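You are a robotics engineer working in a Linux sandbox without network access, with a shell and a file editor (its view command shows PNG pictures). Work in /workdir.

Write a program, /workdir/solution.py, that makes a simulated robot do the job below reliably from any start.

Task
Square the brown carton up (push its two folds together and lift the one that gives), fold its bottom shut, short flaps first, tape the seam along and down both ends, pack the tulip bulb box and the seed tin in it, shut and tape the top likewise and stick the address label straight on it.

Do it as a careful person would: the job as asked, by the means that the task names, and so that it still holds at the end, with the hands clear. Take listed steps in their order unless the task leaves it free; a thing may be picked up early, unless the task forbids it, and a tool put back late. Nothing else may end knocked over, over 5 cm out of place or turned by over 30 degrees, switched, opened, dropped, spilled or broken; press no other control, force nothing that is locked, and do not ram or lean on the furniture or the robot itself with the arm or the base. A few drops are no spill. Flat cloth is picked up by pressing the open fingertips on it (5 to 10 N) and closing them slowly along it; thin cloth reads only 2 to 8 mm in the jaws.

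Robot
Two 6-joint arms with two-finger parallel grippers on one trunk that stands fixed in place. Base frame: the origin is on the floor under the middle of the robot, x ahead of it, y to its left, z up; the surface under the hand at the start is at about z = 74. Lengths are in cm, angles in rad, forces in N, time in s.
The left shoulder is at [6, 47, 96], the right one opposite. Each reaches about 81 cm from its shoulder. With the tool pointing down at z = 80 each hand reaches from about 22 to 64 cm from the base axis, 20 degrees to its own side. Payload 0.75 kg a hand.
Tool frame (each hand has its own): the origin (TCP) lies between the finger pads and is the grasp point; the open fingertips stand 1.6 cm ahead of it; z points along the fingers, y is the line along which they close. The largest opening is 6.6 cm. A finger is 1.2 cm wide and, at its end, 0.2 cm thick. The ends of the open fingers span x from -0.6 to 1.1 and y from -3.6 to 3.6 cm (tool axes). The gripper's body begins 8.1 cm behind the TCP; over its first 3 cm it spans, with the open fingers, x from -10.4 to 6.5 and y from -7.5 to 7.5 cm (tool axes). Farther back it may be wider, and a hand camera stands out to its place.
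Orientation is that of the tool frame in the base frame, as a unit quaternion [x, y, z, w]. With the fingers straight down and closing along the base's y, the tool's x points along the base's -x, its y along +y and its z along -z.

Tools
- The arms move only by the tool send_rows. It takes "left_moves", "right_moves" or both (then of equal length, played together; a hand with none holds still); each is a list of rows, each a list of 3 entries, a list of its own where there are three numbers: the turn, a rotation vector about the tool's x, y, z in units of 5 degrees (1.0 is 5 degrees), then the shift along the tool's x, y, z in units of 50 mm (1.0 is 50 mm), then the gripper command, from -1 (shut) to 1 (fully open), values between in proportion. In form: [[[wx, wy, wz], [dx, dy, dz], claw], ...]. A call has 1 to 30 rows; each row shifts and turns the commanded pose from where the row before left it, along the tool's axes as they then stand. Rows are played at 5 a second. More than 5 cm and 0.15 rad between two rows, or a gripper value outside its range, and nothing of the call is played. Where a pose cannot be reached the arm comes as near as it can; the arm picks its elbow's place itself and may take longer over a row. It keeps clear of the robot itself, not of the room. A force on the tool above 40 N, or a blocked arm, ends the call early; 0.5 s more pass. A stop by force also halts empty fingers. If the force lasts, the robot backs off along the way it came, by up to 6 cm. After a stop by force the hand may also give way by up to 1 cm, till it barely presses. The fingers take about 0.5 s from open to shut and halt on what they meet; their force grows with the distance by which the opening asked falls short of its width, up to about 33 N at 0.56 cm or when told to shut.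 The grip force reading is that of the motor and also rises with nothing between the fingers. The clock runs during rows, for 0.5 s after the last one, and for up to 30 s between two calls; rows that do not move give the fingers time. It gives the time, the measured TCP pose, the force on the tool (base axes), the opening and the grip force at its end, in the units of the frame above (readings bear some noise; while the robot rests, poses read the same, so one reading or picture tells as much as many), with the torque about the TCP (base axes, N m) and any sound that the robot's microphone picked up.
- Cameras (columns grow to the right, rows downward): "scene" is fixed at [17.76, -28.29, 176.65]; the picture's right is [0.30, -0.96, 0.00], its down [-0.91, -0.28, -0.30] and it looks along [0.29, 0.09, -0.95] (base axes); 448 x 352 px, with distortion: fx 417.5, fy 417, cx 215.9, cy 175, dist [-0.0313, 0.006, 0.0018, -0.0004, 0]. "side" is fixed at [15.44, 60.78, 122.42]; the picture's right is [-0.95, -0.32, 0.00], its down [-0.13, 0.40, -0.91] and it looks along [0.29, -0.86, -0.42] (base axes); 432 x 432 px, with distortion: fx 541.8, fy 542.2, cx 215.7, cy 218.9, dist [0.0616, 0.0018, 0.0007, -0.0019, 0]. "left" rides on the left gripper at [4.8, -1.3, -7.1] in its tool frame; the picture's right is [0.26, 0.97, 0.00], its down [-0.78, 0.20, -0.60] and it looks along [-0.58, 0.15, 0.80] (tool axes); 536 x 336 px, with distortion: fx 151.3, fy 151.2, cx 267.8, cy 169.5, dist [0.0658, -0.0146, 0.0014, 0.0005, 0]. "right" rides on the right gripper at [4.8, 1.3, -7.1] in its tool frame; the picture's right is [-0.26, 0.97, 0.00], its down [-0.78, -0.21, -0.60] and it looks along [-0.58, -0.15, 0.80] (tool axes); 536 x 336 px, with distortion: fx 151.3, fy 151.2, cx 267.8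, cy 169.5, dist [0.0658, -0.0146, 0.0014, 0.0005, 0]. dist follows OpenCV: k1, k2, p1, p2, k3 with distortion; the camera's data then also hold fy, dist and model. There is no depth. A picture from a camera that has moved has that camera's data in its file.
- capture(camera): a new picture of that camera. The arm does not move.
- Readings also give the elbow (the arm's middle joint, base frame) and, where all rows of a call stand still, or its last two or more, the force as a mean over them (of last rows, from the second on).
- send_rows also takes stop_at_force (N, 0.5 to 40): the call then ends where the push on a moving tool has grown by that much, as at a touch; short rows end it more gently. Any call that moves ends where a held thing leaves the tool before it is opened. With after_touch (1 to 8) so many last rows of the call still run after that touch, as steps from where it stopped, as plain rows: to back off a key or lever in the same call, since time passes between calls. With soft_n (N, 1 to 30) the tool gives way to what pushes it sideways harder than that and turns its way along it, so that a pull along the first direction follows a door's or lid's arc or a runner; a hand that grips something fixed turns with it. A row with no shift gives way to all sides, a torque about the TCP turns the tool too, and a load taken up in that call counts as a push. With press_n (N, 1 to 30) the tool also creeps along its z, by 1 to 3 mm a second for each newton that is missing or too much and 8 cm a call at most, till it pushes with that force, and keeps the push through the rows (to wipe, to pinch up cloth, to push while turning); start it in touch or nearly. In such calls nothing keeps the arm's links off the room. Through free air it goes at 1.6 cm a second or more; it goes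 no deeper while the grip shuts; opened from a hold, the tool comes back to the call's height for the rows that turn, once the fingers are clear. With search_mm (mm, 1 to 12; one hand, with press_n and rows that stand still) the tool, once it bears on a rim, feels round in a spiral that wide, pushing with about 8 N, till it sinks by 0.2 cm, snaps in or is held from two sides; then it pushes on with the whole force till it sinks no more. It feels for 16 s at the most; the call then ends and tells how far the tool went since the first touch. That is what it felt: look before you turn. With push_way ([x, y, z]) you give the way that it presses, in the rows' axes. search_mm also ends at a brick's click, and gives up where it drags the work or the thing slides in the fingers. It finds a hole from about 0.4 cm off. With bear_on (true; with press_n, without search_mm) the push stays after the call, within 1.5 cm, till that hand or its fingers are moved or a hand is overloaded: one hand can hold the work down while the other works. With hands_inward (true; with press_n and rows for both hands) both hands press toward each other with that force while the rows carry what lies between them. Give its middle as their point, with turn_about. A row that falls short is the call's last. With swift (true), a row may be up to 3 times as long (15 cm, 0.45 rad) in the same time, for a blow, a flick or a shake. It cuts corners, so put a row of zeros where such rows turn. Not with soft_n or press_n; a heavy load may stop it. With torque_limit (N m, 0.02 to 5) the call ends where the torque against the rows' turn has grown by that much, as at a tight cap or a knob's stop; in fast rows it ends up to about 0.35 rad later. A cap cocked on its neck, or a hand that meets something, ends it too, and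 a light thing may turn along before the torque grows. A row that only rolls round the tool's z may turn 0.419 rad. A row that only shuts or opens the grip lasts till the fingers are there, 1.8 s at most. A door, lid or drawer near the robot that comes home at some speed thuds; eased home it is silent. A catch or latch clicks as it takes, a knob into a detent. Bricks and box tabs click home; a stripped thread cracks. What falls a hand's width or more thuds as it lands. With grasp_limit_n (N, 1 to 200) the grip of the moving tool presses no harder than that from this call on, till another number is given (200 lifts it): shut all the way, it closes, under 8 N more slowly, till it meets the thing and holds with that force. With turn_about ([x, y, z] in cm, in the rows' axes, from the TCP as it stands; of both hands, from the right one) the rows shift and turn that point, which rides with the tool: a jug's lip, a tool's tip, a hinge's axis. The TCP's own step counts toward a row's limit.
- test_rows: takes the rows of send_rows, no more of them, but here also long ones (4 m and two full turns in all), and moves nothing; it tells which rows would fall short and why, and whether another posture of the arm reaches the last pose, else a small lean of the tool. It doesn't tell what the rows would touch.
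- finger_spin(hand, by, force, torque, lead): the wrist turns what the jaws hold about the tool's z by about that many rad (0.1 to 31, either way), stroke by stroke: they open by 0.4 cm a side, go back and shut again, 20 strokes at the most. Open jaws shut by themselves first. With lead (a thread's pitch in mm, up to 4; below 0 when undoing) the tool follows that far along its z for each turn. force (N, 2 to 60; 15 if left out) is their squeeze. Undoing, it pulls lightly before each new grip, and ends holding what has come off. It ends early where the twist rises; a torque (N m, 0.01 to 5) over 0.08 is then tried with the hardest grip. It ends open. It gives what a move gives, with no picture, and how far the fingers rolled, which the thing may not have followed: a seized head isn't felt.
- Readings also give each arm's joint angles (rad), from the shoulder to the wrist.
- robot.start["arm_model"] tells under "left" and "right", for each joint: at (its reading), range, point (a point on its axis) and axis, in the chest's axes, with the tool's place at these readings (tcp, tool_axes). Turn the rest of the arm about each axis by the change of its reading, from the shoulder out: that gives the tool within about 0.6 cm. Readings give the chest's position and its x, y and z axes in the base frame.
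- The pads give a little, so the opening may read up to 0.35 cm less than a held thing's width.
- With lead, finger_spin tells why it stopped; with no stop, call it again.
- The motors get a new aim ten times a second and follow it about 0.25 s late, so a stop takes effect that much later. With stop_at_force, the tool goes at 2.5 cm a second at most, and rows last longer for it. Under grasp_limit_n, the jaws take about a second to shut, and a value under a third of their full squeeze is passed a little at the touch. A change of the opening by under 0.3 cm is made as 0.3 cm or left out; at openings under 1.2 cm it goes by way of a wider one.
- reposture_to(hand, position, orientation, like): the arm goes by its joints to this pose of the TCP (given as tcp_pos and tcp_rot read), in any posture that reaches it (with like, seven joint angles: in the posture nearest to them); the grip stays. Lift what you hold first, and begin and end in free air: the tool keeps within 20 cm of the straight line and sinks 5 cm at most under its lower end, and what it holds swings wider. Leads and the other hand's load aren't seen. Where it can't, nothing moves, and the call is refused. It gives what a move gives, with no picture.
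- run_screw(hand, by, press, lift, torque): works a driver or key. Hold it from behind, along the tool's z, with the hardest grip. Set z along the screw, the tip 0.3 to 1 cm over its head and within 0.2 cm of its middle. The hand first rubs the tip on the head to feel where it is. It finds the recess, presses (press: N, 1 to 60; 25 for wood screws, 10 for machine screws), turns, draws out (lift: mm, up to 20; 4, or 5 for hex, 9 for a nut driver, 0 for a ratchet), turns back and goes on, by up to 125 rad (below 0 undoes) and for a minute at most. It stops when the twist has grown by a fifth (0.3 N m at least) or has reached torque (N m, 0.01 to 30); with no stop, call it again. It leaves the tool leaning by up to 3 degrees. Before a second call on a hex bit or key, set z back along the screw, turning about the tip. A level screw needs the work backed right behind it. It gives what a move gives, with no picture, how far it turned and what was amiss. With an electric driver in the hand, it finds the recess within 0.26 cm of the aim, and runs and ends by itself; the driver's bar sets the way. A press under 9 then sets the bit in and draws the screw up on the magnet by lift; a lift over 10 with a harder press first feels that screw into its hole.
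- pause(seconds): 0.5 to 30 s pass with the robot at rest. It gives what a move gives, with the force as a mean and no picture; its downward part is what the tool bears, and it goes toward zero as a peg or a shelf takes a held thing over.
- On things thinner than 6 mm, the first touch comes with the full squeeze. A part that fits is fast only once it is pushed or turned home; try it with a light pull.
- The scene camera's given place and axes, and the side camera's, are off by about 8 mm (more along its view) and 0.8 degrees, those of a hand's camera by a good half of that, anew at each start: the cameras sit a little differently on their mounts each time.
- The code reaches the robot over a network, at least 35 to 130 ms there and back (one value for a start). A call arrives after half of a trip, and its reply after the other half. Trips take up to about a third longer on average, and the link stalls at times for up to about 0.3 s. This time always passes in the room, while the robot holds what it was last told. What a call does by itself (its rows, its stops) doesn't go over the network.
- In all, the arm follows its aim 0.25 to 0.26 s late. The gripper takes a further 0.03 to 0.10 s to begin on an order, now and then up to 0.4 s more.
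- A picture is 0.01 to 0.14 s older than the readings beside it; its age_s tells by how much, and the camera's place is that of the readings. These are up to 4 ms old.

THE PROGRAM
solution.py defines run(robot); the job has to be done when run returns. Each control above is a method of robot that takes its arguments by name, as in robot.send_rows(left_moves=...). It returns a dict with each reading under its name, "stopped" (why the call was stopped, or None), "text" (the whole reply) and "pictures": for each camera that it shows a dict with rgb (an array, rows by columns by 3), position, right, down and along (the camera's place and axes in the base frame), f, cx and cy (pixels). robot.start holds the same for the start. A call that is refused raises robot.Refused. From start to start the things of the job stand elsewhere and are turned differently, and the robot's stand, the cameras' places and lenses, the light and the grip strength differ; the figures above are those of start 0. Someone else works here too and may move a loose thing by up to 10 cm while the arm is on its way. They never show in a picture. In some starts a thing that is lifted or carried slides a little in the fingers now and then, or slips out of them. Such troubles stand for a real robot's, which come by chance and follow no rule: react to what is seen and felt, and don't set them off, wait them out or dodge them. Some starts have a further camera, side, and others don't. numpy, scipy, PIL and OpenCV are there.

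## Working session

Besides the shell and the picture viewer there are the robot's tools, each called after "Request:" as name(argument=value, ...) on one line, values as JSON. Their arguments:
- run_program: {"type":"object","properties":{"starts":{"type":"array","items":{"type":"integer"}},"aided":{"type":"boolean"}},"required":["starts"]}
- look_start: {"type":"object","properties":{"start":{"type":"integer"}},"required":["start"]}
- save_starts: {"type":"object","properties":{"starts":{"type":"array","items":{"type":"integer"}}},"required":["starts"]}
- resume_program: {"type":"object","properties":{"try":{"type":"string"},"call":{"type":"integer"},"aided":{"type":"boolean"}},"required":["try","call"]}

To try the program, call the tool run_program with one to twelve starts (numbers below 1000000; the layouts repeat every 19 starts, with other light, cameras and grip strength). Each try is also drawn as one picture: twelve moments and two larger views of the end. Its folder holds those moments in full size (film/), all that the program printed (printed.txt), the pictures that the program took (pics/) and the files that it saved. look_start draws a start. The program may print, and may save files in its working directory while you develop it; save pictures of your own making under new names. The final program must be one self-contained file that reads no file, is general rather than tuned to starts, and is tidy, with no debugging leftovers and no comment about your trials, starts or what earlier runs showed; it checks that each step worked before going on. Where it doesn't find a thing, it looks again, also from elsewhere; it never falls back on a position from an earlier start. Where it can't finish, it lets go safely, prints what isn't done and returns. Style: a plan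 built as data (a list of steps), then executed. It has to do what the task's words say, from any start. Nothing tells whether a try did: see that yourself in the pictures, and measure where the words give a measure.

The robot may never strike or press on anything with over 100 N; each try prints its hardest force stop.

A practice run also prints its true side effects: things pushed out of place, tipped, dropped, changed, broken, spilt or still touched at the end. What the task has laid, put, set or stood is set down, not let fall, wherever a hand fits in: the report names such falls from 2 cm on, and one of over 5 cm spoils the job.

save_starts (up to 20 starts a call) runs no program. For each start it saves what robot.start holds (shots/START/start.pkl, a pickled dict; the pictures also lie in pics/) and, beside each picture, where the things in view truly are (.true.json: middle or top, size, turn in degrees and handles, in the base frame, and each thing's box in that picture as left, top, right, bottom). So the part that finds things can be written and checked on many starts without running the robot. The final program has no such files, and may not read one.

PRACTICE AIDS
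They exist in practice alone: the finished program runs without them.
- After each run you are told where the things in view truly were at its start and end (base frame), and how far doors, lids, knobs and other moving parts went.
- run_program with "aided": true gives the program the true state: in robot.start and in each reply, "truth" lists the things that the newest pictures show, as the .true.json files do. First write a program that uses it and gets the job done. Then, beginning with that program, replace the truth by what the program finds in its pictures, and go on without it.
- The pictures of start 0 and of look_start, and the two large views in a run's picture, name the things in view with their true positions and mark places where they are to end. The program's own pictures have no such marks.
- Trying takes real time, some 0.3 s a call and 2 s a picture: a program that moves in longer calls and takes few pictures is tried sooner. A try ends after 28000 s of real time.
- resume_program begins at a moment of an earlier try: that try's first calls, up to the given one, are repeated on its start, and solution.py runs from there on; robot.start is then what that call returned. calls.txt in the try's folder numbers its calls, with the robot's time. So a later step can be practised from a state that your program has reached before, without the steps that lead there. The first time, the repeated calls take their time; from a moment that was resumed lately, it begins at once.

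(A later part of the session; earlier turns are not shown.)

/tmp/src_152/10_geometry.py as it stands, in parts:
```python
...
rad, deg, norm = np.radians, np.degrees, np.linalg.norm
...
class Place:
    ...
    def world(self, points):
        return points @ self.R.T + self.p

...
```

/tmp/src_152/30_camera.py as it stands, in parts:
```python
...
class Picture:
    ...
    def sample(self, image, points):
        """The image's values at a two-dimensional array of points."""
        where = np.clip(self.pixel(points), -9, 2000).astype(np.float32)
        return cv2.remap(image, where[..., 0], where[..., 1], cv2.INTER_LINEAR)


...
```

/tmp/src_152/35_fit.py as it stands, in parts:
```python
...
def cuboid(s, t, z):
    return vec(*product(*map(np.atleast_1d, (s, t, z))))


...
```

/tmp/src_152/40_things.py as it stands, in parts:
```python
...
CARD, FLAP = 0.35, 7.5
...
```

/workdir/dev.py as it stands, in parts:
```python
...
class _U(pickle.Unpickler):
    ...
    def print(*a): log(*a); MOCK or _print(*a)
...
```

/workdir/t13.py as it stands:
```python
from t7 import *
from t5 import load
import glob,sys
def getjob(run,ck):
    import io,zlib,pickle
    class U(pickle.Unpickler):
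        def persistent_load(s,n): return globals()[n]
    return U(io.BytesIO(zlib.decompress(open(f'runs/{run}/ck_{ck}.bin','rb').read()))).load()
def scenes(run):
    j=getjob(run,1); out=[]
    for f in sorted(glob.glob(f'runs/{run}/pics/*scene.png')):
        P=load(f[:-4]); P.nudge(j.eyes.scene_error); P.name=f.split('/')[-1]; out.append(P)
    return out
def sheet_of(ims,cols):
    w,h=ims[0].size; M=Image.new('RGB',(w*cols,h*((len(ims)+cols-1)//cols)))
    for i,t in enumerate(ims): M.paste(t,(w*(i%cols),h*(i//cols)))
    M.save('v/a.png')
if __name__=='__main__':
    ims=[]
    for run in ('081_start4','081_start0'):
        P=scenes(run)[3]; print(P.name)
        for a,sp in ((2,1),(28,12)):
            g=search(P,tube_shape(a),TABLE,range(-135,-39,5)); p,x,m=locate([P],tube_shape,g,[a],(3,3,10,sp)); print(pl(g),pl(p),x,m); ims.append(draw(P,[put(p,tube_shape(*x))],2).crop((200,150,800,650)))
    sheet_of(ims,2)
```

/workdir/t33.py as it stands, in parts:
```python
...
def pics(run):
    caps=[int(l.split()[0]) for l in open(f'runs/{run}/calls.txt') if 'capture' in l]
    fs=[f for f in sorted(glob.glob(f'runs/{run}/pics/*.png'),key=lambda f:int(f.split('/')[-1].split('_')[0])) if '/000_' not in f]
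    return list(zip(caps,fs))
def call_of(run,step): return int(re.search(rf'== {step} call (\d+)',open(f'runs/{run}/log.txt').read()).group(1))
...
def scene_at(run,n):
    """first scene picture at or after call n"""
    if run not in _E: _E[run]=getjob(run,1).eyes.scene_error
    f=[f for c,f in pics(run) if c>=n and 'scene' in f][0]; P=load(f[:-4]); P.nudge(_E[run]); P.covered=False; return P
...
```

```bash
cd /workdir && cat > t96.py <<'EOF'
from t33 import *
def contrast(P,box):
    def band(*ts): return np.mean([P.sample(P.log,box.world(cuboid(np.linspace(-9.4,9.4,20),t,CARD/2))[None])[0] for t in ts],0)
    d=band(-1.2,-0.8,0.8,1.2)-band(-5.5,-4.5,4.5,5.5); return d,band(-4,4)-band(-6,6)
rows=[]
for d in sorted(sum([glob.glob(f'runs/{r}_start*') for r in sys.argv[1:]],[])):
    run=d[5:]
    for st in (14,24):
        try: j=getjob(run,st); n=call_of(run,st)
        except Exception: continue
        c=[c for c,f in pics(run) if c<=n and 'scene' in f][-1]; P=scene_at(run,c); a,b=contrast(P,j.box)
        w=a[:,0]-a[:,1]; y=a[:,0]-a[:,2]
        rows.append((norm(a,axis=1).min(),w.min(),y.min(),norm(b,axis=1).max(),(b[:,0]-b[:,1]).max(),run[:3]+':'+run[9:],st,norm(a,axis=1).argmin(),w.argmin()))
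print(len(rows))
for k in (0,1):
    for r in sorted(rows,key=lambda r:r[k])[:9]: print(np.round(r[:5],3),*r[5:])
    print()
print('median',np.median([r[:5] for r in rows],0).round(3),'max',np.max([r[:5] for r in rows],0).round(3))
EOF
python3 t96.py 122 136 137 141 151 154 2>&1 | tail -24
```

```text
101
[ 0.01 -0.   -0.    0.03  0.01] 122:108 14 2 2
[0.01 0.   0.   0.03 0.01] 122:109 14 1 2
[ 0.02 -0.    0.    0.02  0.01] 141:241 14 2 2
[ 0.02 -0.   -0.01  0.04  0.  ] 122:98 24 1 1
[0.09 0.05 0.07 0.04 0.01] 151:320 14 3 0
[0.09 0.06 0.09 0.05 0.01] 151:320 24 6 0
[0.26 0.13 0.32 0.02 0.  ] 136:175 14 6 7
[0.3  0.15 0.36 0.04 0.01] 136:175 24 8 8
[0.36 0.16 0.43 0.04 0.01] 137:187 14 7 7

[ 0.01 -0.   -0.    0.03  0.01] 122:108 14 2 2
[ 0.02 -0.   -0.01  0.04  0.  ] 122:98 24 1 1
[ 0.02 -0.    0.    0.02  0.01] 141:241 14 2 2
[0.01 0.   0.   0.03 0.01] 122:109 14 1 2
[0.09 0.05 0.07 0.04 0.01] 151:320 14 3 0
[0.09 0.06 0.09 0.05 0.01] 151:320 24 6 0
[0.26 0.13 0.32 0.02 0.  ] 136:175 14 6 7
[0.3  0.15 0.36 0.04 0.01] 136:175 24 8 8
[0.36 0.16 0.43 0.04 0.01] 137:187 14 7 7

median [0.66 0.21 0.67 0.04 0.01] max [0.77 0.23 0.79 0.09 0.02]
```

```bash
cd /workdir && cat src/65_tape.py
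```

```text
# ---------------------------------------------------------------- taping

def lifting_way(job, dip):
    """The way onto the gun's handle, up, round to where the gun points outward, and to the carton's right end."""
    gun, home, hanging = job.gun, job.places["gun"], held_pose(*HELD)
    facing, outward = gun.yaw + job.gun_roll, azimuth(home.p - SHOULDER["right"])
    ahead = np.clip(STAND_FRONT + 12 - gun.at(-6)[0], 0, 4)  # near the stand, the nose is not dragged back

    def way(lean, up, off, long_way):
        by = wrap(outward + off - facing)
        by -= long_way * np.copysign(360, by)
        lifting = [Pose(gun.at(1 + s, 0, 1 + z), aim(facing, pitch))
                   for s, z, pitch in ((0, 20, 90 - lean), (0, 0, 90 - lean), (2 + ahead, 14, 85 - lean))]
        turning = [Pose(gun.moved(6 + ahead).toward(home.moved(7), share).at(z=up), aim(facing + share * by, pitch))
                   for share, pitch in np.linspace((0, 70 - abs(lean) / 2), (1, 70 + job.gun_roll / 9), 7)]
        return [*lifting, *turning, Pose(home.at(10, 0, 33), aim(outward + off, 15)),
                *[with_gun(hanging, job.box, *stage) for stage in ((22, 4, -15, -6), (18, 3, -10, -6))]]

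    def clear(way):
        noses = [pose.p + far * (cos(job.gun_roll) * cos(dip) * np.cross(pose.R[:, 1], Z) - sin(dip) * Z)
                 for pose, far in product(way[4:-3], (14, NOSE))]
        return min(job.clearance(hand_points(way[:3]), gun) + 1, job.clearance(vec(*noses), gun) - 3)

    return best_way(job.rig.right, (way(*how) for how in product((0, 25, -25), (31, 26), (45, 60, 30), (0, 1))), clear=clear)


def rub_gun(job, *points):
    """Press the shut fingertips on the gun at the first point, and take it along by friction through the others."""
    rig = job.rig

    def way(az, pitch):
        return [tip(point, aim(az, pitch)) for point in (points[0] + 14 * Z, *points, points[-1] + 16 * Z)]

    path = best_way(rig.right, (way(az, pitch) for pitch in (88, 74, 62) for az in (0, -45, 45, -90, 90, -135, 135)),
                    clear=lambda way: job.clearance(hand_points(way, 0), job.gun))
    rig.right.grip = -1
    rig.fly(right=path)
    rig.move(right=path[1], step=1.5)
    rig.settle("right")
    rig.right.unsure = True
    rig.move(right=[path[1]] * 9 + path[2:-1], step=norm(np.diff(points, axis=0), axis=1).sum() / 19, press_n=7)
    rig.move(right=path[-1])
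    rig.park("right")
    job.find_gun()


def topple_gun(job):
    """Draw a gun that stands on edge clear of the stand and tip it over by the top of its roll, best onto its side plate."""
    top = job.gun.moved(*job.gun_tilt @ ROLL + ROLL_RADIUS * Z)
    out = np.clip(STAND_FRONT + 5 - job.gun.at(-6)[0], 0, 12) * X

    def dislike(side):
        points = top.world(sheet((-15, 11), (4 * side, 13 * side), -8)) + out
        return 2 * side * job.gun_tilt[1, 2] - min(job.clearance(points, job.gun), job.inland(points).min() + 3, 3)

    side = sorted((1, -1), key=dislike)[job.attempt % 4 == 3]
    rub_gun(job, top.at(0, 0.7 * side), top.at(0, 0.7 * side) + out, top.at(0, 8 * side) + out)
    expect(job.gun_roll != 90, "the tape gun stands on edge")


def drag_gun(job):
    """Draw a fallen gun to where there is room to lift it, unless it has that."""
    gun = job.gun
    ends = vec(gun.p, gun.at(*job.gun_tilt @ GUN_CENTRE))

    def dislike(by):
        handle, roll = ends + by
        reach = norm((handle - SHOULDER["right"])[:2])
        return 2 * norm(by) + shortfall(job.clearance(handle, gun) - 13, job.clearance(roll, gun) - 11,
                                        2 * (job.inland(roll) - 8), reach - 25, 47 - reach,
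                                        (6 - norm(roll - job.places["gun"].at(10))) / 2)

    by = min(cuboid(range(-24, 25, 3), range(-39, 22, 3), 0), key=dislike)
    job.trace("az", by)
    if norm(by) > 3.5:
        rub_gun(job, ends[1] + 3.4 * Z, ends[1] + 3.4 * Z + by)


def free_gun(job):
    """Get a gun that has fallen or been moved to lie flat and in the open."""
    if job.gun_roll == 90:
        topple_gun(job)
    if not job.gun_at_home:
        drag_gun(job)


def take_gun(job):
    """Pinch the handle from above, lift it so that the gun swings down in the pinch, and show it to the cameras."""
    rig, path = job.rig, lifting_way(job, 52)
    rig.right.grip = 1
    rig.fly(right=path)
    rig.move(right=shifted(path[1], 3 * Z))
    rig.settle("right")
    rig.move(right=path[1], step=1)
    rig.jaws(rows=5, limit=200, right=-1)
    expect(1.8 < rig.right.width < 2.8, "the fingers missed the tape gun's handle")
    rig.move(right=path[2:-3], step=2.5, push={"right": GUN_WEIGHT * Z})
    rig.right.push = 0 * Z
    job.hold_gun(held_pose(*HELD))
    dip = deg(np.arccos(min(PAD_GRIP * rig.right.squeeze / (GUN_WEIGHT * GUN_CENTRE[0]), 0.75)))
    pitch = dip - HELD[0]
    for _ in range(3):
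        rig.move(right=[Pose(path[-3].p, aim(azimuth(path[-3].R[:, 2]), pitch)), *path[-2:]], step=2.5, hold=2)
        job.find_gun_in_hand()
        pitch -= 0.5 * (HELD[0] - job.slant)
        if job.slant > HELD[0] - 3:
            break
        rig.move(right=path[-2], step=2.5)


def gun_over(box, s, z, lean, t=0):
    """The gun's pose with the roller's middle at a point over the seam; it leans back by lean."""
    R = box.R @ turn(Y, -lean) @ np.column_stack([-Z, -X, Y])
    return Pose(box.at(s, t, z) - R @ ROLLER, R)


def with_gun(held, box, *stage):
    gun = gun_over(box, *stage)
    R = gun.R @ held.R.T
    return Pose(gun.p - R @ held.p, R)


class Strip:
    """Lays one strip: up the left end, along the seam, down the right end. Each 2 cm that stick are heard to rip."""

    WALL, TOP = LONG + CARD / 2 + ROLLER_RADIUS, CARD / 2 + ROLLER_RADIUS
    APPROACH = (20, 6, -20, -6), (8, 6, -15, -8), (-12, 5, -8, -8), (-15.5, 3, -5, -6)
    ASIDE = -1.4, 1.4, -3, 3

    def __init__(self, job):
        self.job, self.rig, self.box = job, job.rig, job.box
        self.stage, self.width = (-15, -5, 0), job.rig.right.width
        self.line = self.side = 0.0  # where the seam has been felt to be, and how far the arm has to aim off it

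    def hand(self, *stage):
        return with_gun(self.job.held, self.box, *stage)

    @property
    def roller(self):
        pose = self.rig.right.pose
        return self.box.local(pose.p + pose.R @ self.rig.right.lever)

    @property
    def lag(self):
        """How far the roller has given way, told by how far the handle has forced the jaws apart."""
        return np.interp(self.rig.right.width - self.width, (0.01, 0.04, 0.8), (0.6, 1.7, 7.5))

    def roll(self, s, z, lean, along=0, down=0, step=0.7, **options):
        """Move the roller, keeping it over the seam and pushing with these forces; give the number of rips."""
        stages = np.linspace(self.stage, (s, z, lean), int(abs(lean - self.stage[2]) / 6) + 2)[1:]
        self.stage, self.rig.heard = stages[-1], ""
        self.rig.move(right=[self.hand(*stage, self.line + self.side) for stage in stages], step=step,
                      push={"right": self.box.way(along, 0, -down)}, **options)
        self.side = np.clip(self.side + 0.5 * (self.line - self.roller[1]), -1.2, 1.2)
        self.job.trace("roller")
        return self.rig.heard.count("rip")

    def stick(self, stage, onward, off, along=0, down=0):
        """Roll on to a stage; where nothing rips, roll a little onward, then lift off and feel for the seam to either side."""
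        if self.roll(*stage, along, down):
            return
        stage, middle = vec(*stage) + (*onward, 0), self.line
        for by in (*self.ASIDE, None):
            if self.roll(*stage, 1.3 * along, 1.3 * down, hold=1):
                return
            expect(by and "snap" not in self.rig.heard, "the tape does not stick")
            if self.roll(*stage + (*off, 0)):
                self.roll(*stage, along, down)
                return
            self.line = middle + by
            self.roll(*stage + (*off, 0))

    def start(self):
        arm = self.rig.right
        self.rig.move(step=2.5, right=[self.hand(*stage) for stage in (*self.APPROACH, (-15.5, -2, 0, -2), self.stage)])
        for self.line in (0, *self.ASIDE):
            self.roll(-14, -5, -2, step=1.5)
            self.rig.settle("right", within=0.2)
            self.roll(-self.WALL - 0.5, -5, -2)
            bite, rips, free = 2.2, 0, arm.moment  # the gun gives way in the pinch
            for z in (-5, -4.5, -3.9):
                rips += self.roll(bite - self.WALL, z, 1, 5, hold=int(not rips))
                force = abs((arm.moment - free) @ arm.pose.R[:, 2]) / arm.lever[0]
                bite += np.clip(0.5 * (5 - force), 0, 0.8) * (not rips)
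            rips = rips or self.roll(-self.WALL - 1, -3.9, -2)
            if rips:
                break
        expect(rips, "the tape did not stick to the left end")
        if rips < 2:
            self.stick((bite - self.WALL, -3, 1), (0, 0.5), (-3.2, 0), 5)
        self.roll(bite - self.WALL, -1.2, 1, 5)
        self.roll(0.8 - self.WALL, -0.3, -2, 2)
        for s in (0.6 - self.WALL, -9):
            self.roll(s, self.TOP + 0.6, -4)

    def run_along(self):
        """The left hand makes way only once the tape has taken on both flaps."""
        def adjusted(force):
            return np.clip(force + 0.5 * (6.5 - self.rig.right.force[2]), 5, 19)

        force = 9
        for _ in range(4):
            self.roll(-9.4, self.TOP - 0.2, -4, 0, force, hold=1)
            expect(self.roller[2] > self.TOP - 1.2, "the roller is not on the carton")
            if self.rig.right.force[2] > 2:
                break
            force = adjusted(force)
        for s in np.linspace(-7.3, 9.5, 9):
            self.stick((s, self.TOP - 0.2, -6), (0.6, 0), (0, 1.2), 1, force)
            expect(self.lag < 3, "the roller has stuck")
            force = adjusted(force)
            if self.job.holding == across_seam:
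                self.job.holding = beside_seam
                shift_hold(self.rig, "left", [round_gun(self.box), beside_seam(self.box)], 20, grip=-1)
        self.roll(10, self.TOP + 0.3, -8)
        self.roll(self.WALL + 1.5, self.TOP + 1, -70, step=2.5)

    def finish(self):
        z = self.lag - 1.3
        self.roll(self.WALL + 1.7, z, -90, step=2)
        self.stick((self.WALL, z, -90), (-0.4, -0.5), (1.8, 0), -6)
        for z in np.arange(self.stage[1] - 0.6, -6, -0.6):
            ripped = self.roll(self.stage[0], z, -90, -7)
            if self.roller[2] - self.lag < (-3.1 if ripped else -5):
                break
        for lean in (-50, -40, -32, -24, -16):
            give = self.lag - 0.6
            self.roll(self.WALL - 0.5 * give * cos(lean), -4.3 - give * sin(lean), lean, -4, step=2)
            if "snap" in self.rig.heard:
                break
        self.rig.move(right=[self.hand(self.WALL + 6, -3, lean), self.hand(*self.APPROACH[0])], step=1.5, push={"right": 0 * Z})
        expect("snap" in self.rig.heard, "the blade did not cut the tape")

    def withdraw(self):
        """Take the gun off the carton from wherever it is."""
        stages = [stage for stage in self.APPROACH[::-1] if stage[0] > min(self.roller[0], 20) - 7]
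        self.rig.move(right=[self.hand(*stage) for stage in stages], step=2, push={"right": 0 * Z})


def return_gun(job):
    """Stand the gun on its nose and lower the handle till it lies as it lay."""
    rig, gun = job.rig, job.places["gun"]
    reach = (NOSE - job.held.R[:, 0] @ (PINCH * Z - job.held.p)) * X

    def hand(dip, pitch, az, up=0):
        pinch = gun.at(NOSE) + (up + 0.8 * sin(dip)) * Z - aim(gun.yaw + az, dip - 90) @ reach
        R = aim(gun.yaw + az, pitch)
        return Pose(pinch - PINCH * R[:, 2], R)

    def way(pitch, az):
        return [*[hand(66, 66 - job.slant, az, up) for up in (8, 2)],
                *[hand(dip, np.interp(dip, (0, 66), (pitch, 66 - job.slant)), np.interp(dip, (0, 30), (0.3 * az, az)))
                  for dip in range(66, -1, -11)]]

    Strip(job).withdraw()
    path = best_way(rig.right, (way(pitch, az) for az in (0, 15, 30) for pitch in (70, 52, 90)), onward=True)
    rig.move(right=path[:2], step=2.5)
    rig.settle("right", within=0.3)
    job.trace("gun")
    rig.right.bear()
    rig.move(right=path[2:], step=1.5)
    job.trace("gun")
    rig.jaws(rows=4, right=0.6)
    job.held = None
    rig.move(right=shifted(rig.right.target, 14 * Z))
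    rig.park("right")
```

```bash
cd /workdir && cat src/85_steps.py && cat src/80_plan.py && cat t96.py
```

```text
# ---------------------------------------------------------------- the steps and their checks

def calibrate(job):
    job.rig.park()
    views = job.eyes.survey("left") + job.eyes.survey("right")
    expect(len(views) > 5, "the hand cameras did not make out the table")
    misfit = job.eyes.calibrate(views)
    job.trace("misfit", misfit)
    for hand in HANDS:
        expect(sum(view[0] == hand and m < 60 for view, m in zip(views, misfit)) > 3, f"the {hand} views disagree")


def take_stock(job):
    job.find_label()
    job.find_table()
    job.find_gun()
    job.find_lying_carton()
    for item in (TULIPS, TIN):
        job.find_item(item)
    job.places = {"gun": job.gun, "flat": lying_place(job),
                  "bottom": standing_place(job, ON_FLAPS, standing_needs(ON_FLAPS), 67.5, 12),
                  "packing": standing_place(job, ON_BOTTOM, standing_needs(ON_BOTTOM)[:1], 59, 24),
                  "top": standing_place(job, ON_BOTTOM, standing_needs(ON_BOTTOM), 66.5, 12)}
    job.trace("places")


def clear_way(job, item):
    room = working_room(job)
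    if item_strain(job, item, job.find_item(item), room) > 0.1:
        move_item(job, item, waiting_place(job, item, room))
        expect(item_strain(job, item, job.find_item(item), room) < 1, f"the {item.name} is still in the way")


def place_carton(job):
    def off():
        return max(norm(job.flat.at(s) - goal.at(s)) for s in (0, FLAT))

    def good():
        return off() < 1.5 or off() < 4 and lying_strain(job, job.flat) < lying_strain(job, goal) + 1 + 2 * job.attempt

    goal = job.places["flat"]
    job.find_lying_carton()
    if not good():
        slide_carton(job, goal)
        job.find_lying_carton()
        expect(good(), "the flat carton did not come along")


def open_carton(job):
    job.find_lying_carton()
    if job.angle < 12:
        place_carton(job)
        crack_carton(job, 24 + 3 * min(job.attempt, 3), (0.32, 0.38, 0.26, 0.45)[job.attempt % 4])
        job.find_lying_carton()
    expect(job.angle >= 12, "the fold did not give")


def square_carton(job):
    job.find_lying_carton()
    overbend_carton(job, best_shift(job, job.flat, lying_needs()[-1], pinch_needs(85))[1])
    job.find_lying_carton()
    expect(84 - 4 * job.attempt < job.angle < 105, "the carton is not square")


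def raise_carton(job):
    if not job.box or job.seek_box(job.eyes.look(), job.box, OPEN)[-1] < 0.6:
        job.find_lying_carton()
        stand_carton(job, job.places["bottom"], *pinch_ways(job)[job.attempt])
    job.find_box(job.box, OPEN)


def bring_carton(job, stage, within=2):
    """Shift the carton till it stands at its place for a stage, or nearly."""
    goal = job.places[stage]
    for attempt in range(5):
        job.find_box(job.box, job.flaps)
        (along, aside, _), turned = job.box.local(goal.p), abs(goal.yaw - job.box.yaw)
        if max(np.hypot(along, aside), turned / 3) < within + max(attempt - 2, 0):
            return
        expect(attempt < 4, "the carton did not come along")
        cramped = job.clearance(hand_points(squeezing((job.box, 0, 2))["left"]), job.box) < -0.3
        upright = job.flaps not in (AJAR, SHUT)  # the near flap
        if upright and (stage == "bottom" or cramped):
            tow_carton(job, goal)
        elif upright and max(abs(along), turned / 3) < min(abs(aside), 3):
            tow_carton(job, job.box.moved(t=aside))
        else:
            shift_carton(job, goal)


def fold_short_flaps(job, stage):
    job.flaps = OPEN
    bring_carton(job, stage, 3)
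    yaw = job.box.yaw
    crease_short_flaps(job)
    job.rig.park()
    job.find_box(job.box, CREASED)
    expect(abs(job.box.yaw - yaw) < 20, "the carton gave way")


def fold_first_long_flap(job, stage):
    bring_carton(job, stage, 3.5)
    if job.flaps == AJAR:
        catch_far_flap(job)
    else:
        pin_short_flaps(job)
        job.trace("box")
        fold_far_flap(job)
    job.trace("box")


def fold_second_long_flap(job):
    holding, job.holding, job.flaps = job.holding, None, AJAR
    if not holding:
        job.rig.park("right")
        box, _, match = job.seek_box(job.eyes.look(), job.box, HALF_SHUT)
        job.trace("az", job.box.local(box.p), box.yaw - job.box.yaw, match)
        job.box = box if match > 0.6 else job.box
    if holding != across_seam:
        fold_near_flap(job, 0 if holding else 6)
        job.trace("box")
        hand_over_flaps(job)
        job.rig.park("right")
    job.find_box(job.box, SHUT, lookouts=())
    job.holding = across_seam


def fetch_gun(job):
    job.find_box(job.box, SHUT, lookouts=())
    job.find_gun()
    free_gun(job)
    take_gun(job)


def tape_seam(job):
    rig, strip = job.rig, Strip(job)
    strip.start()
    strip.run_along()
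    strip.finish()
    rig.move(left=[shifted(rig.left.target, by) for by in (3 * Z, job.box.way(-10, 8, 14))], push={"left": 0 * Z})
    job.holding = None
    rig.park("left")


def put_gun_back(job):
    if not job.held:
        job.find_box(job.box, SHUT)
        job.find_gun()
        free_gun(job)
    if not job.held and not job.gun_at_home:
        job.rig.left.grip = 1
        job.rig.fly(left=shifted(across_seam(job.box), 3 * Z))
        take_gun(job)
        job.rig.park("left")
    if job.held:
        return_gun(job)
        job.find_gun()
    expect(job.gun_at_home, "the tape gun is out of place")
    job.find_box(job.box, SHUT)


def turn_carton(job):
    if job.flaps == SHUT:
        bring_carton(job, "bottom", 3.5 if job.attempt == 0 else 1)
        turn_over(job)
    job.find_box(job.box, OPEN)


def pack_item(job, item):
    def contents():
        return job.cover("card", job.box.moved(z=-3), LONG - 0.5, WIDE - 0.5)[1]

    def inside():
        job.find_box(job.box, OPEN)
        return (contents() > job.filled + item.length * item.width / 2.2
                or box_block(job.box).distance(job.find_item(item).p, level=True) < 0)

    if not inside():
        room = job.box.world(sheet(both_ways(LONG), both_ways(WIDE), -5))
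        if item_strain(job, item, job.items[item], room) > 3:
            move_item(job, item, waiting_place(job, item, room))
            job.find_item(item)
        pack(job, item)
        expect(inside(), f"the {item.name} is not in the carton")
    job.filled = contents()


def clear_feeder(job):
    job.find_label()
    job.places["labelling"] = labelling_place(job)
    job.trace("az", job.box.local(job.places["labelling"].p), job.places["labelling"].yaw - job.box.yaw)
    bring_carton(job, "labelling", 1.8)


def fetch_label(job):
    job.find_label()
    grips = label_grips(job)
    grip = min(grips, key=lambda grip: label_strain(job, job.box, *grip))
    job.trace("az", grip[:2], label_strain(job, job.box, *grip), grip[3], job.rig.left.posture(to_label(job.label, *grip[:2]) + to_carton(job.box, grip[0]))[0])
    take_label(job, *grip[:2])
    ahead = Place(tip_of(job.rig.left.pose), job.box.yaw).moved(4, 0, -2)
    expect(job.cover("metal", ahead, 3, 4)[0] > 8, "the label is not in the fingers")


def label_carton(job):
    stick_label(job)
    job.find_box(job.box, SHUT)
    label, _ = job.find("label", lambda picture: locate([picture], label_shape, job.box.moved(t=LABEL_SIDE)), 0.5)
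    expect(abs(label.yaw - job.box.yaw) < 10, "the label is not straight")


# back: how many steps to repeat before a new try; vital: whether the later steps depend on this one
Step = namedtuple("Step", "what action details tries back vital", defaults=((), 1, 0, True))

PLAN = [
    Step("calibrate the arms", calibrate, tries=2),
    Step("find the things", take_stock, tries=2),
    Step("stand the tulip bulb box out of the way", clear_way, (TULIPS,), 4),
    Step("stand the seed tin out of the way", clear_way, (TIN,), 4),
    Step("slide the flat carton to where there is room", place_carton, tries=7),
    Step("push the folds together and lift one", open_carton, tries=12),
    Step("square the carton up", square_carton, tries=4),
    Step("stand the carton bottom up", raise_carton, tries=3),
    Step("fold the bottom's short flaps", fold_short_flaps, ("bottom",), 4),
    Step("fold the bottom's far long flap", fold_first_long_flap, ("bottom",), 4),
    Step("fold the bottom's near long flap", fold_second_long_flap, tries=3, back=1),
    Step("take the tape gun", fetch_gun, tries=8),
    Step("tape the bottom", tape_seam, tries=4, back=2),
    Step("put the tape gun back", put_gun_back, tries=8),
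    Step("turn the carton over", turn_carton, tries=3),
    Step("pack the tulip bulb box", pack_item, (TULIPS,), 5),
    Step("pack the seed tin", pack_item, (TIN,), 5),
    Step("slide the carton to where both arms reach it", bring_carton, ("top",), 2),
    Step("fold the top's short flaps", fold_short_flaps, ("top",), 3),
    Step("fold the top's far long flap", fold_first_long_flap, ("top",), 4),
    Step("fold the top's near long flap", fold_second_long_flap, tries=3, back=1),
    Step("take the tape gun again", fetch_gun, tries=8),
    Step("tape the top", tape_seam, tries=4, back=2),
    Step("put the tape gun back again", put_gun_back, tries=4, vital=False),
    Step("make room at the label feeder", clear_feeder, tries=2),
    Step("peel the label off the feeder", fetch_label, tries=3),
    Step("stick the label on", label_carton),
]


def back_off(rig, arm):
    """Take the load off the fingers, whether they squeeze or spread, and draw them back."""
    if arm.grip < grip_for(arm.width - 0.15):
        rig.jaws(**{arm.hand: 1})
    elif grip_for(arm.width) < arm.grip < 1:
        rig.jaws(**{arm.hand: grip_for(arm.width / 2)})
    back = shifted(arm.target, 2 * Z - 5 * arm.target.R[:, 2])
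    if not arm.parked and arm.leeway(arm.goal, [arm.target, back]) > 0:
        rig.move(**{arm.hand: back}, step=1.5)


def let_go(job, hands):
    """Stop pushing, lay the gun down and take the hands clear; tell whether that worked."""
    rig = job.rig
    for _ in range(3):
        try:
            if job.held and 1.5 < rig.right.width < 4.5:
                return_gun(job)
            job.held = None
            rig.right.bear()
            rig.play({hand: [rig.arms[hand].q] * 3 for hand in hands}, push=dict.fromkeys(hands, 0 * Z))
            for hand in hands:
                back_off(rig, rig.arms[hand])
            rig.park(*hands)
            return True
        except (Trouble, rig.robot.Refused) as trouble:
            print(f"Trouble with letting go: {trouble}")
    return False


def carry_out(job, plan, done=0):
    """Work through the plan; give the steps that are not done."""
    failures, skipped = [0] * len(plan), []
    while done < len(plan):
        step, job.attempt = plan[done], failures[done]
        job.trace("step", done)
        try:
            step.action(job, *step.details)
            done += 1
        except (Trouble, ValueError, job.rig.robot.Refused) as trouble:
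            print(f"Trouble with '{step.what}': {trouble}")
            failures[done] += 1
            spent = failures[done] == step.tries
            if not let_go(job, HANDS[bool(job.holding):]) or spent and step.vital:
                let_go(job, HANDS)
                break
            skipped += [step] * spent
            done += 1 if spent else -step.back
    return skipped + plan[done:]


def run(robot):
    undone = carry_out(Job(robot), PLAN)
    if undone:
        print("Not done:", "; ".join(step.what for step in undone))
    else:
        print("The carton is packed, taped and labelled.")


# ---------------------------------------------------------------- finding room for each stage

HAND_BODY = np.vstack([cuboid((-1.3, 1.3), np.linspace(-7.5, 7.5, 5), (-9.8, -7.5)),
                       cuboid((-10.6, -6), (-2.3, 0, 2.3), (-14, -10)),
                       cuboid(6.5, (-2, 2), -8.3), cuboid(5.3, (-2, 2), -7.2),
                       cuboid((-2.5, 2.5), (-3, 3), (-22, -18, -14))])


def hand_points(poses, width=6.6):
    fingers = [cuboid(both_ways(0.6 + 0.28 * back), both_ways(width / 2 + 0.2 + 0.33 * back), FINGERTIP - back)
               for back in (0, 3, 6)]
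    return np.vstack([np.vstack([HAND_BODY, *fingers]) @ pose.R.T + pose.p for pose in poses])


def sheet(s, t, z):
    """Points all over a level rectangle with these ends."""
    return cuboid(*[np.linspace(*ends, int(abs(ends[1] - ends[0]) / 3.5) + 2) for ends in (s, t)], z)


def shortfall(*margins):
    return sum(min(margin, 0) ** 2 for margin in margins)


class Need:
    """What a stage needs, in the carton's frame: free room, table underfoot, and hands in reach."""

    def __init__(self, room, feet=None, width=6.6, taping=False, **poses):
        self.room = np.vstack([room, *[hand_points(path, width) for path in poses.values()]])
        self.feet, self.taping, self.poses = feet, taping, poses

    def strain(self, job, place):
        points = place.world(self.room) + Z
        points = points[points[:, 2] < TABLE + 16]
        gaps = vec(*[block.distance(points).min(initial=9) for block in job.fixtures(not self.taping)])
        margins = [*2 * (gaps - 1.5), *5 * (gaps - 0.9)]
        for hand, path in self.poses.items():
            path = [place.pose(pose) for pose in path]
            reach = [stretch(hand, pose) for pose in path]
            joints = vec(PARK[hand], *[q - job.rig.arms[hand].offset for pose in path for q in postures(hand, pose)])
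            margins += [58.5 - max(reach), 5 * (60 - max(reach)), (min(reach) - 20) / 2,
                        15 * (np.abs(joints[:, 4]).min() - 0.25), 30 * (JOINT_HIGH[1] - 0.07 - joints[:, 1].max())]
        if self.feet is not None:
            margins.append(job.inland(place.world(self.feet)).min() / 2)
        return shortfall(*margins)


@cache
def lying_needs():
    """For sliding the flat carton, for cracking it, for raising its walls, and for leaning them over."""
    across = both_ways(HIGH + FLAP - 1)
    feet, body = cuboid((0, 2 * LONG), both_ways(HIGH + 4), 0), sheet((1, FLAT - 1), across, 0.5)
    leaning = np.vstack([sheet((-z, 2 * LONG), both_ways(HIGH + FLAP + 0.5), z) for z in (0, 4, 7.5, 11)])
    stops = [behind_left_fold(ORIGIN, s, 0, angle) for s, angle in product((-3, 0), (0, 100))]
    return (Need(body),
            Need(body, feet, 0, left=[at_left_fold(ORIGIN, s, 0) for s in (1, -2)],
                 right=[at_right_fold(ORIGIN, 1, z) for z in (0, 10)]),
            Need(body, left=stops, right=[shifted(astride_fold(ORIGIN, 15, 0), 2.2 * X)]),
            Need(leaning, feet, left=stops, right=[astride_fold(ORIGIN, 135)]))


@cache
def pinch_needs(angle):
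    """For each direction from which the right hand can pinch the near flap, the most level first."""
    top = top_wall(ORIGIN, angle)
    return {way: Need(top.p, right=to_near_flap(top, *way)[1:]) for way in product((13, 18, 23), (0, -15, -30))}


def pinch_ways(job):
    """The directions for pinching the near flap and standing the carton up, the best first."""
    needs, top = pinch_needs(job.angle), top_wall(job.flat, job.angle)

    def dislike(way):
        leeway = job.rig.right.posture(to_near_flap(top, *way) + standing_up(top, job.places["bottom"], *way))[0]
        return needs[way].strain(job, job.flat) + way[0] / 10 + abs(way[1]) / 50 + shortfall(20 * (leeway - 0.1))

    return sorted(needs, key=dislike)


@cache
def standing_needs(level):
    """With the upper creases at level: for setting the carton down, for folding its flaps, and for taping them."""
    low, turned, slack = TABLE - level, *((0, 2) if level == ON_FLAPS else (180, 1))
    body = sheet(both_ways(LONG + slack), both_ways(WIDE + slack), (low + 2, low + 5))
    feet = cuboid(both_ways(LONG + 2 * slack - 4), both_ways(WIDE + 2 * slack - 4), 0)
    left, right = ([at_ends(ORIGIN.moved(z=-HIGH - 1.3 * cos(turned)), way * turned, 3, turned / 10, 15 * way)[hand]
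                    for way in (1, -1)]
                   for hand in HANDS)
    stages = (-15, 3, -5), (-15, -5, 0), (13, -4.5, -90), (17, -3, -42)
    gun = np.vstack([GUN_BODY, cuboid((22, 24.7), 2, (-3, 0, 3))])
    return (Need(body, feet, left=left, right=right + [ORIGIN.tool(0, WIDE, 5, 90, 87, -90)] * (level == ON_FLAPS)),
            Need(Z, left=[at_short_flap(ORIGIN, -1, 100, -25, 25), at_far_flap(ORIGIN, 90), across_seam(ORIGIN)]),
            Need(np.vstack([gun @ pose.R.T + pose.p for pose in (gun_over(ORIGIN, *stage) for stage in stages)]), taping=True,
                 right=[with_gun(held_pose(*HELD), ORIGIN, *stage) for stage in stages]))


def standing_place(job, level, needs, distance, slew):
    """A free place at about that distance from the left shoulder, with the seam pointing to it within slew."""
    rated = []
    for az, farther, yaw in product(range(-76, -51), (-6, -4.5, -3, -2, -1, 0, 1, 2), range(-slew, 13, 4)):
        place = Place((*(SHOULDER["left"] + (distance + farther) * heading(az))[:2], level), az + yaw)
        dislike = ((az + 61) / 10) ** 2 + (farther / (1.5 if farther > 0 else 4)) ** 2 + (1.2 * yaw / slew) ** 2
        rated.append((sum(need.strain(job, place) for need in needs) + dislike, place))
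    return min(rated, key=lambda r: r[0])[1]


def best_shift(job, flat, leaning, pinches):
    """The strain and the shift of the best place, right of flat, to lean the walls over and pinch the flap."""
    return min((leaning.strain(job, flat.moved(shift)) + shift / 15
                + min(need.strain(job, flat.moved(shift)) + (pitch - 13) / 10 for (pitch, _), need in pinches.items()), shift)
               for shift in (0, 4, 8, 12))


def opening_strain(job, flat):
    """How ill suited a place is for opening the carton; the right arm pushes hard only on a line near its shoulder."""
    _, cracking, raising, _ = lying_needs()
    return (cracking.strain(job, flat) + raising.strain(job, flat)
            + shortfall((18 - abs(flat.yaw + 88)) / 4, (40 + flat.local(SHOULDER["right"])[1]) / 3))


def lying_strain(job, flat):
    return opening_strain(job, flat) + best_shift(job, flat, lying_needs()[-1], pinch_needs(85))[0]


def lying_place(job):
    """Where to square the carton: where it lies, unless there is too little room or reach there."""
    start, sliding = job.flat, lying_needs()[0]

    def effort(place):
        return norm(place.at(FLAT / 2) - start.at(FLAT / 2)) / 10 + abs(place.yaw - start.yaw) / 8 + (place is not start)

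    places = [start] + [Place((x, y, TABLE), start.yaw + yaw) for x, y, yaw in
                        product(range(26, 51, 2), range(-18, 7, 2), range(-24, 25, 6))]
    places.sort(key=lambda place: effort(place) + opening_strain(job, place))
    return min(places[:60], key=lambda place: effort(place) + lying_strain(job, place)
               + sum(sliding.strain(job, start.toward(place, share)) for share in (0.3, 0.6)))


def label_grips(job):
    """Azimuths and pitches of the left fingers at the label, each with the room that it needs and its drawback."""
    grips = []
    for az, pitch in product((-20, -30, -10, -40), (12, 20, 28, 34)):
        way = to_label(job.label, az, pitch)
        room = hand_points(way[1:6], 3.3)
        grips.append((az, pitch, room, ((az + 15) / 15) ** 2 + (pitch - 12) / 8 + shortfall(
            2 * (STAND.distance(room).min() - 0.7), 20 * (job.rig.left.posture(way + to_carton(job.box, az)[:2])[0] - 0.1))))
    return grips


def label_strain(job, box, az, pitch, room, drawback):
    return (drawback + shortfall(2 * (box_block(box).distance(room).min() - 1.7))
            + Need(Z, left=to_carton(ORIGIN, az)[2:]).strain(job, box))


def labelling_place(job):
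    """Where the shut carton leaves the left hand room at the feeder; it slides only lengthwise, on an arc."""
    ends = at_ends(ORIGIN.moved(z=1.3 - HIGH), 180, 3, 18)
    sliding = Need(sheet(both_ways(LONG), both_ways(WIDE), -5), cuboid(both_ways(LONG - 3), both_ways(WIDE - 3), 0),
                   left=[ends["left"]], right=[ends["right"]])
    box, grips = job.box, label_grips(job)

    def cost(place):
        return (min(label_strain(job, place, *grip) for grip in grips)
                + (place is not box) * (1 + norm(place.p - box.p) / 10 + sliding.strain(job, place)))

    def stiffness(place):
        return shortfall(*[20 * (job.rig.arms[hand].posture(way)[0] - 0.08) for hand, way in shifting_ways(box, place).items()])

    places = [box.moved(yaw=by / 2).moved(way, yaw=by / 2) for way, by in product(range(3, 20, 2), range(-40, 11, 10))]
    return min([box] + sorted(places, key=cost)[:12], key=lambda place: cost(place) + (place is not box) * stiffness(place))


def working_room(job):
    """Points that the carton and the hands will sweep in the stages still to come before packing."""
    points = [job.places["bottom"].world(need.room) for need in standing_needs(ON_FLAPS)]
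    points += [job.places["packing"].world(standing_needs(ON_BOTTOM)[0].room)]
    sliding, cracking, raising, leaning = lying_needs()
    flat = job.places["flat"]
    shift = best_shift(job, flat, leaning, pinch_needs(85))[1]
    points += [job.flat.toward(flat, share).world(sliding.room) for share in (0, 0.5)]
    points += [flat.world(cracking.room), flat.world(raising.room), flat.moved(shift).world(leaning.room)]
    points = np.vstack(points)
    return points[points[:, 2] < TABLE + 11]


def item_strain(job, item, place, room, margin=0):
    """How badly an item at place is in the way, or out of easy reach."""
    reach = norm((place.p - SHOULDER["left"])[:2])
    beside = box_block(job.places["packing"]).distance(place.world(cuboid(0, both_ways(4 * item.oblong), 0)), level=True).min()
    return shortfall(item_block(item, place).distance(room).min() - 2 - margin, beside - 6.5 - margin,
                     57 - margin - reach, (reach - 24) / 2)


def footprint(item, place):
    return place.world(sheet(both_ways(item.length / 2), both_ways(item.width / 2), 1))


def crowding(points, blocks):
    return shortfall(*[2 * (block.distance(points, level=True).min() - 3) for block in blocks])


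def waiting_places(job, item, room, blocks):
    """The best free places on the table for an item, each with its cost."""
    start, rated = job.items[item], []
    for x, y, yaw in product(range(20, 60, 2), range(0, 44, 2), range(-90, 90, 30) if item.oblong else [0]):
        place = Place((x, y, TABLE), start.yaw * item.oblong + yaw)
        points = footprint(item, place)
        footing = job.inland(points).min() - 2
        if footing > -1:
            rated.append((item_strain(job, item, place, room, 1) + item_strain(job, item, place, room, 4) / 20
                          + norm(place.p - start.p) / 20 + abs(yaw) / 120 + shortfall(2 * footing)
                          + crowding(points, blocks), place))
    return sorted(rated, key=lambda r: r[0])[:60]


def waiting_place(job, item, room):
    """Where an item can wait, leaving a place for the other one if that has to move as well."""
    other = TIN if item == TULIPS else TULIPS
    ours = waiting_places(job, item, room, [*job.fixtures(), item_block(other, job.items[other])])
    moves = not job.box and item_strain(job, other, job.items[other], room) > 0.1
    theirs = [(cost, footprint(other, place))
              for cost, place in waiting_places(job, other, room, job.fixtures())] if moves else []
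    return min(ours, key=lambda r: r[0] + min(
        (cost + crowding(points, [item_block(item, r[1])]) for cost, points in theirs), default=0))[1]
from t33 import *
def contrast(P,box):
    def band(*ts): return np.mean([P.sample(P.log,box.world(cuboid(np.linspace(-9.4,9.4,20),t,CARD/2))[None])[0] for t in ts],0)
    d=band(-1.2,-0.8,0.8,1.2)-band(-5.5,-4.5,4.5,5.5); return d,band(-4,4)-band(-6,6)
rows=[]
for d in sorted(sum([glob.glob(f'runs/{r}_start*') for r in sys.argv[1:]],[])):
    run=d[5:]
    for st in (14,24):
        try: j=getjob(run,st); n=call_of(run,st)
        except Exception: continue
        c=[c for c,f in pics(run) if c<=n and 'scene' in f][-1]; P=scene_at(run,c); a,b=contrast(P,j.box)
        w=a[:,0]-a[:,1]; y=a[:,0]-a[:,2]
        rows.append((norm(a,axis=1).min(),w.min(),y.min(),norm(b,axis=1).max(),(b[:,0]-b[:,1]).max(),run[:3]+':'+run[9:],st,norm(a,axis=1).argmin(),w.argmin()))
print(len(rows))
for k in (0,1):
    for r in sorted(rows,key=lambda r:r[k])[:9]: print(np.round(r[:5],3),*r[5:])
    print()
print('median',np.median([r[:5] for r in rows],0).round(3),'max',np.max([r[:5] for r in rows],0).round(3))
```

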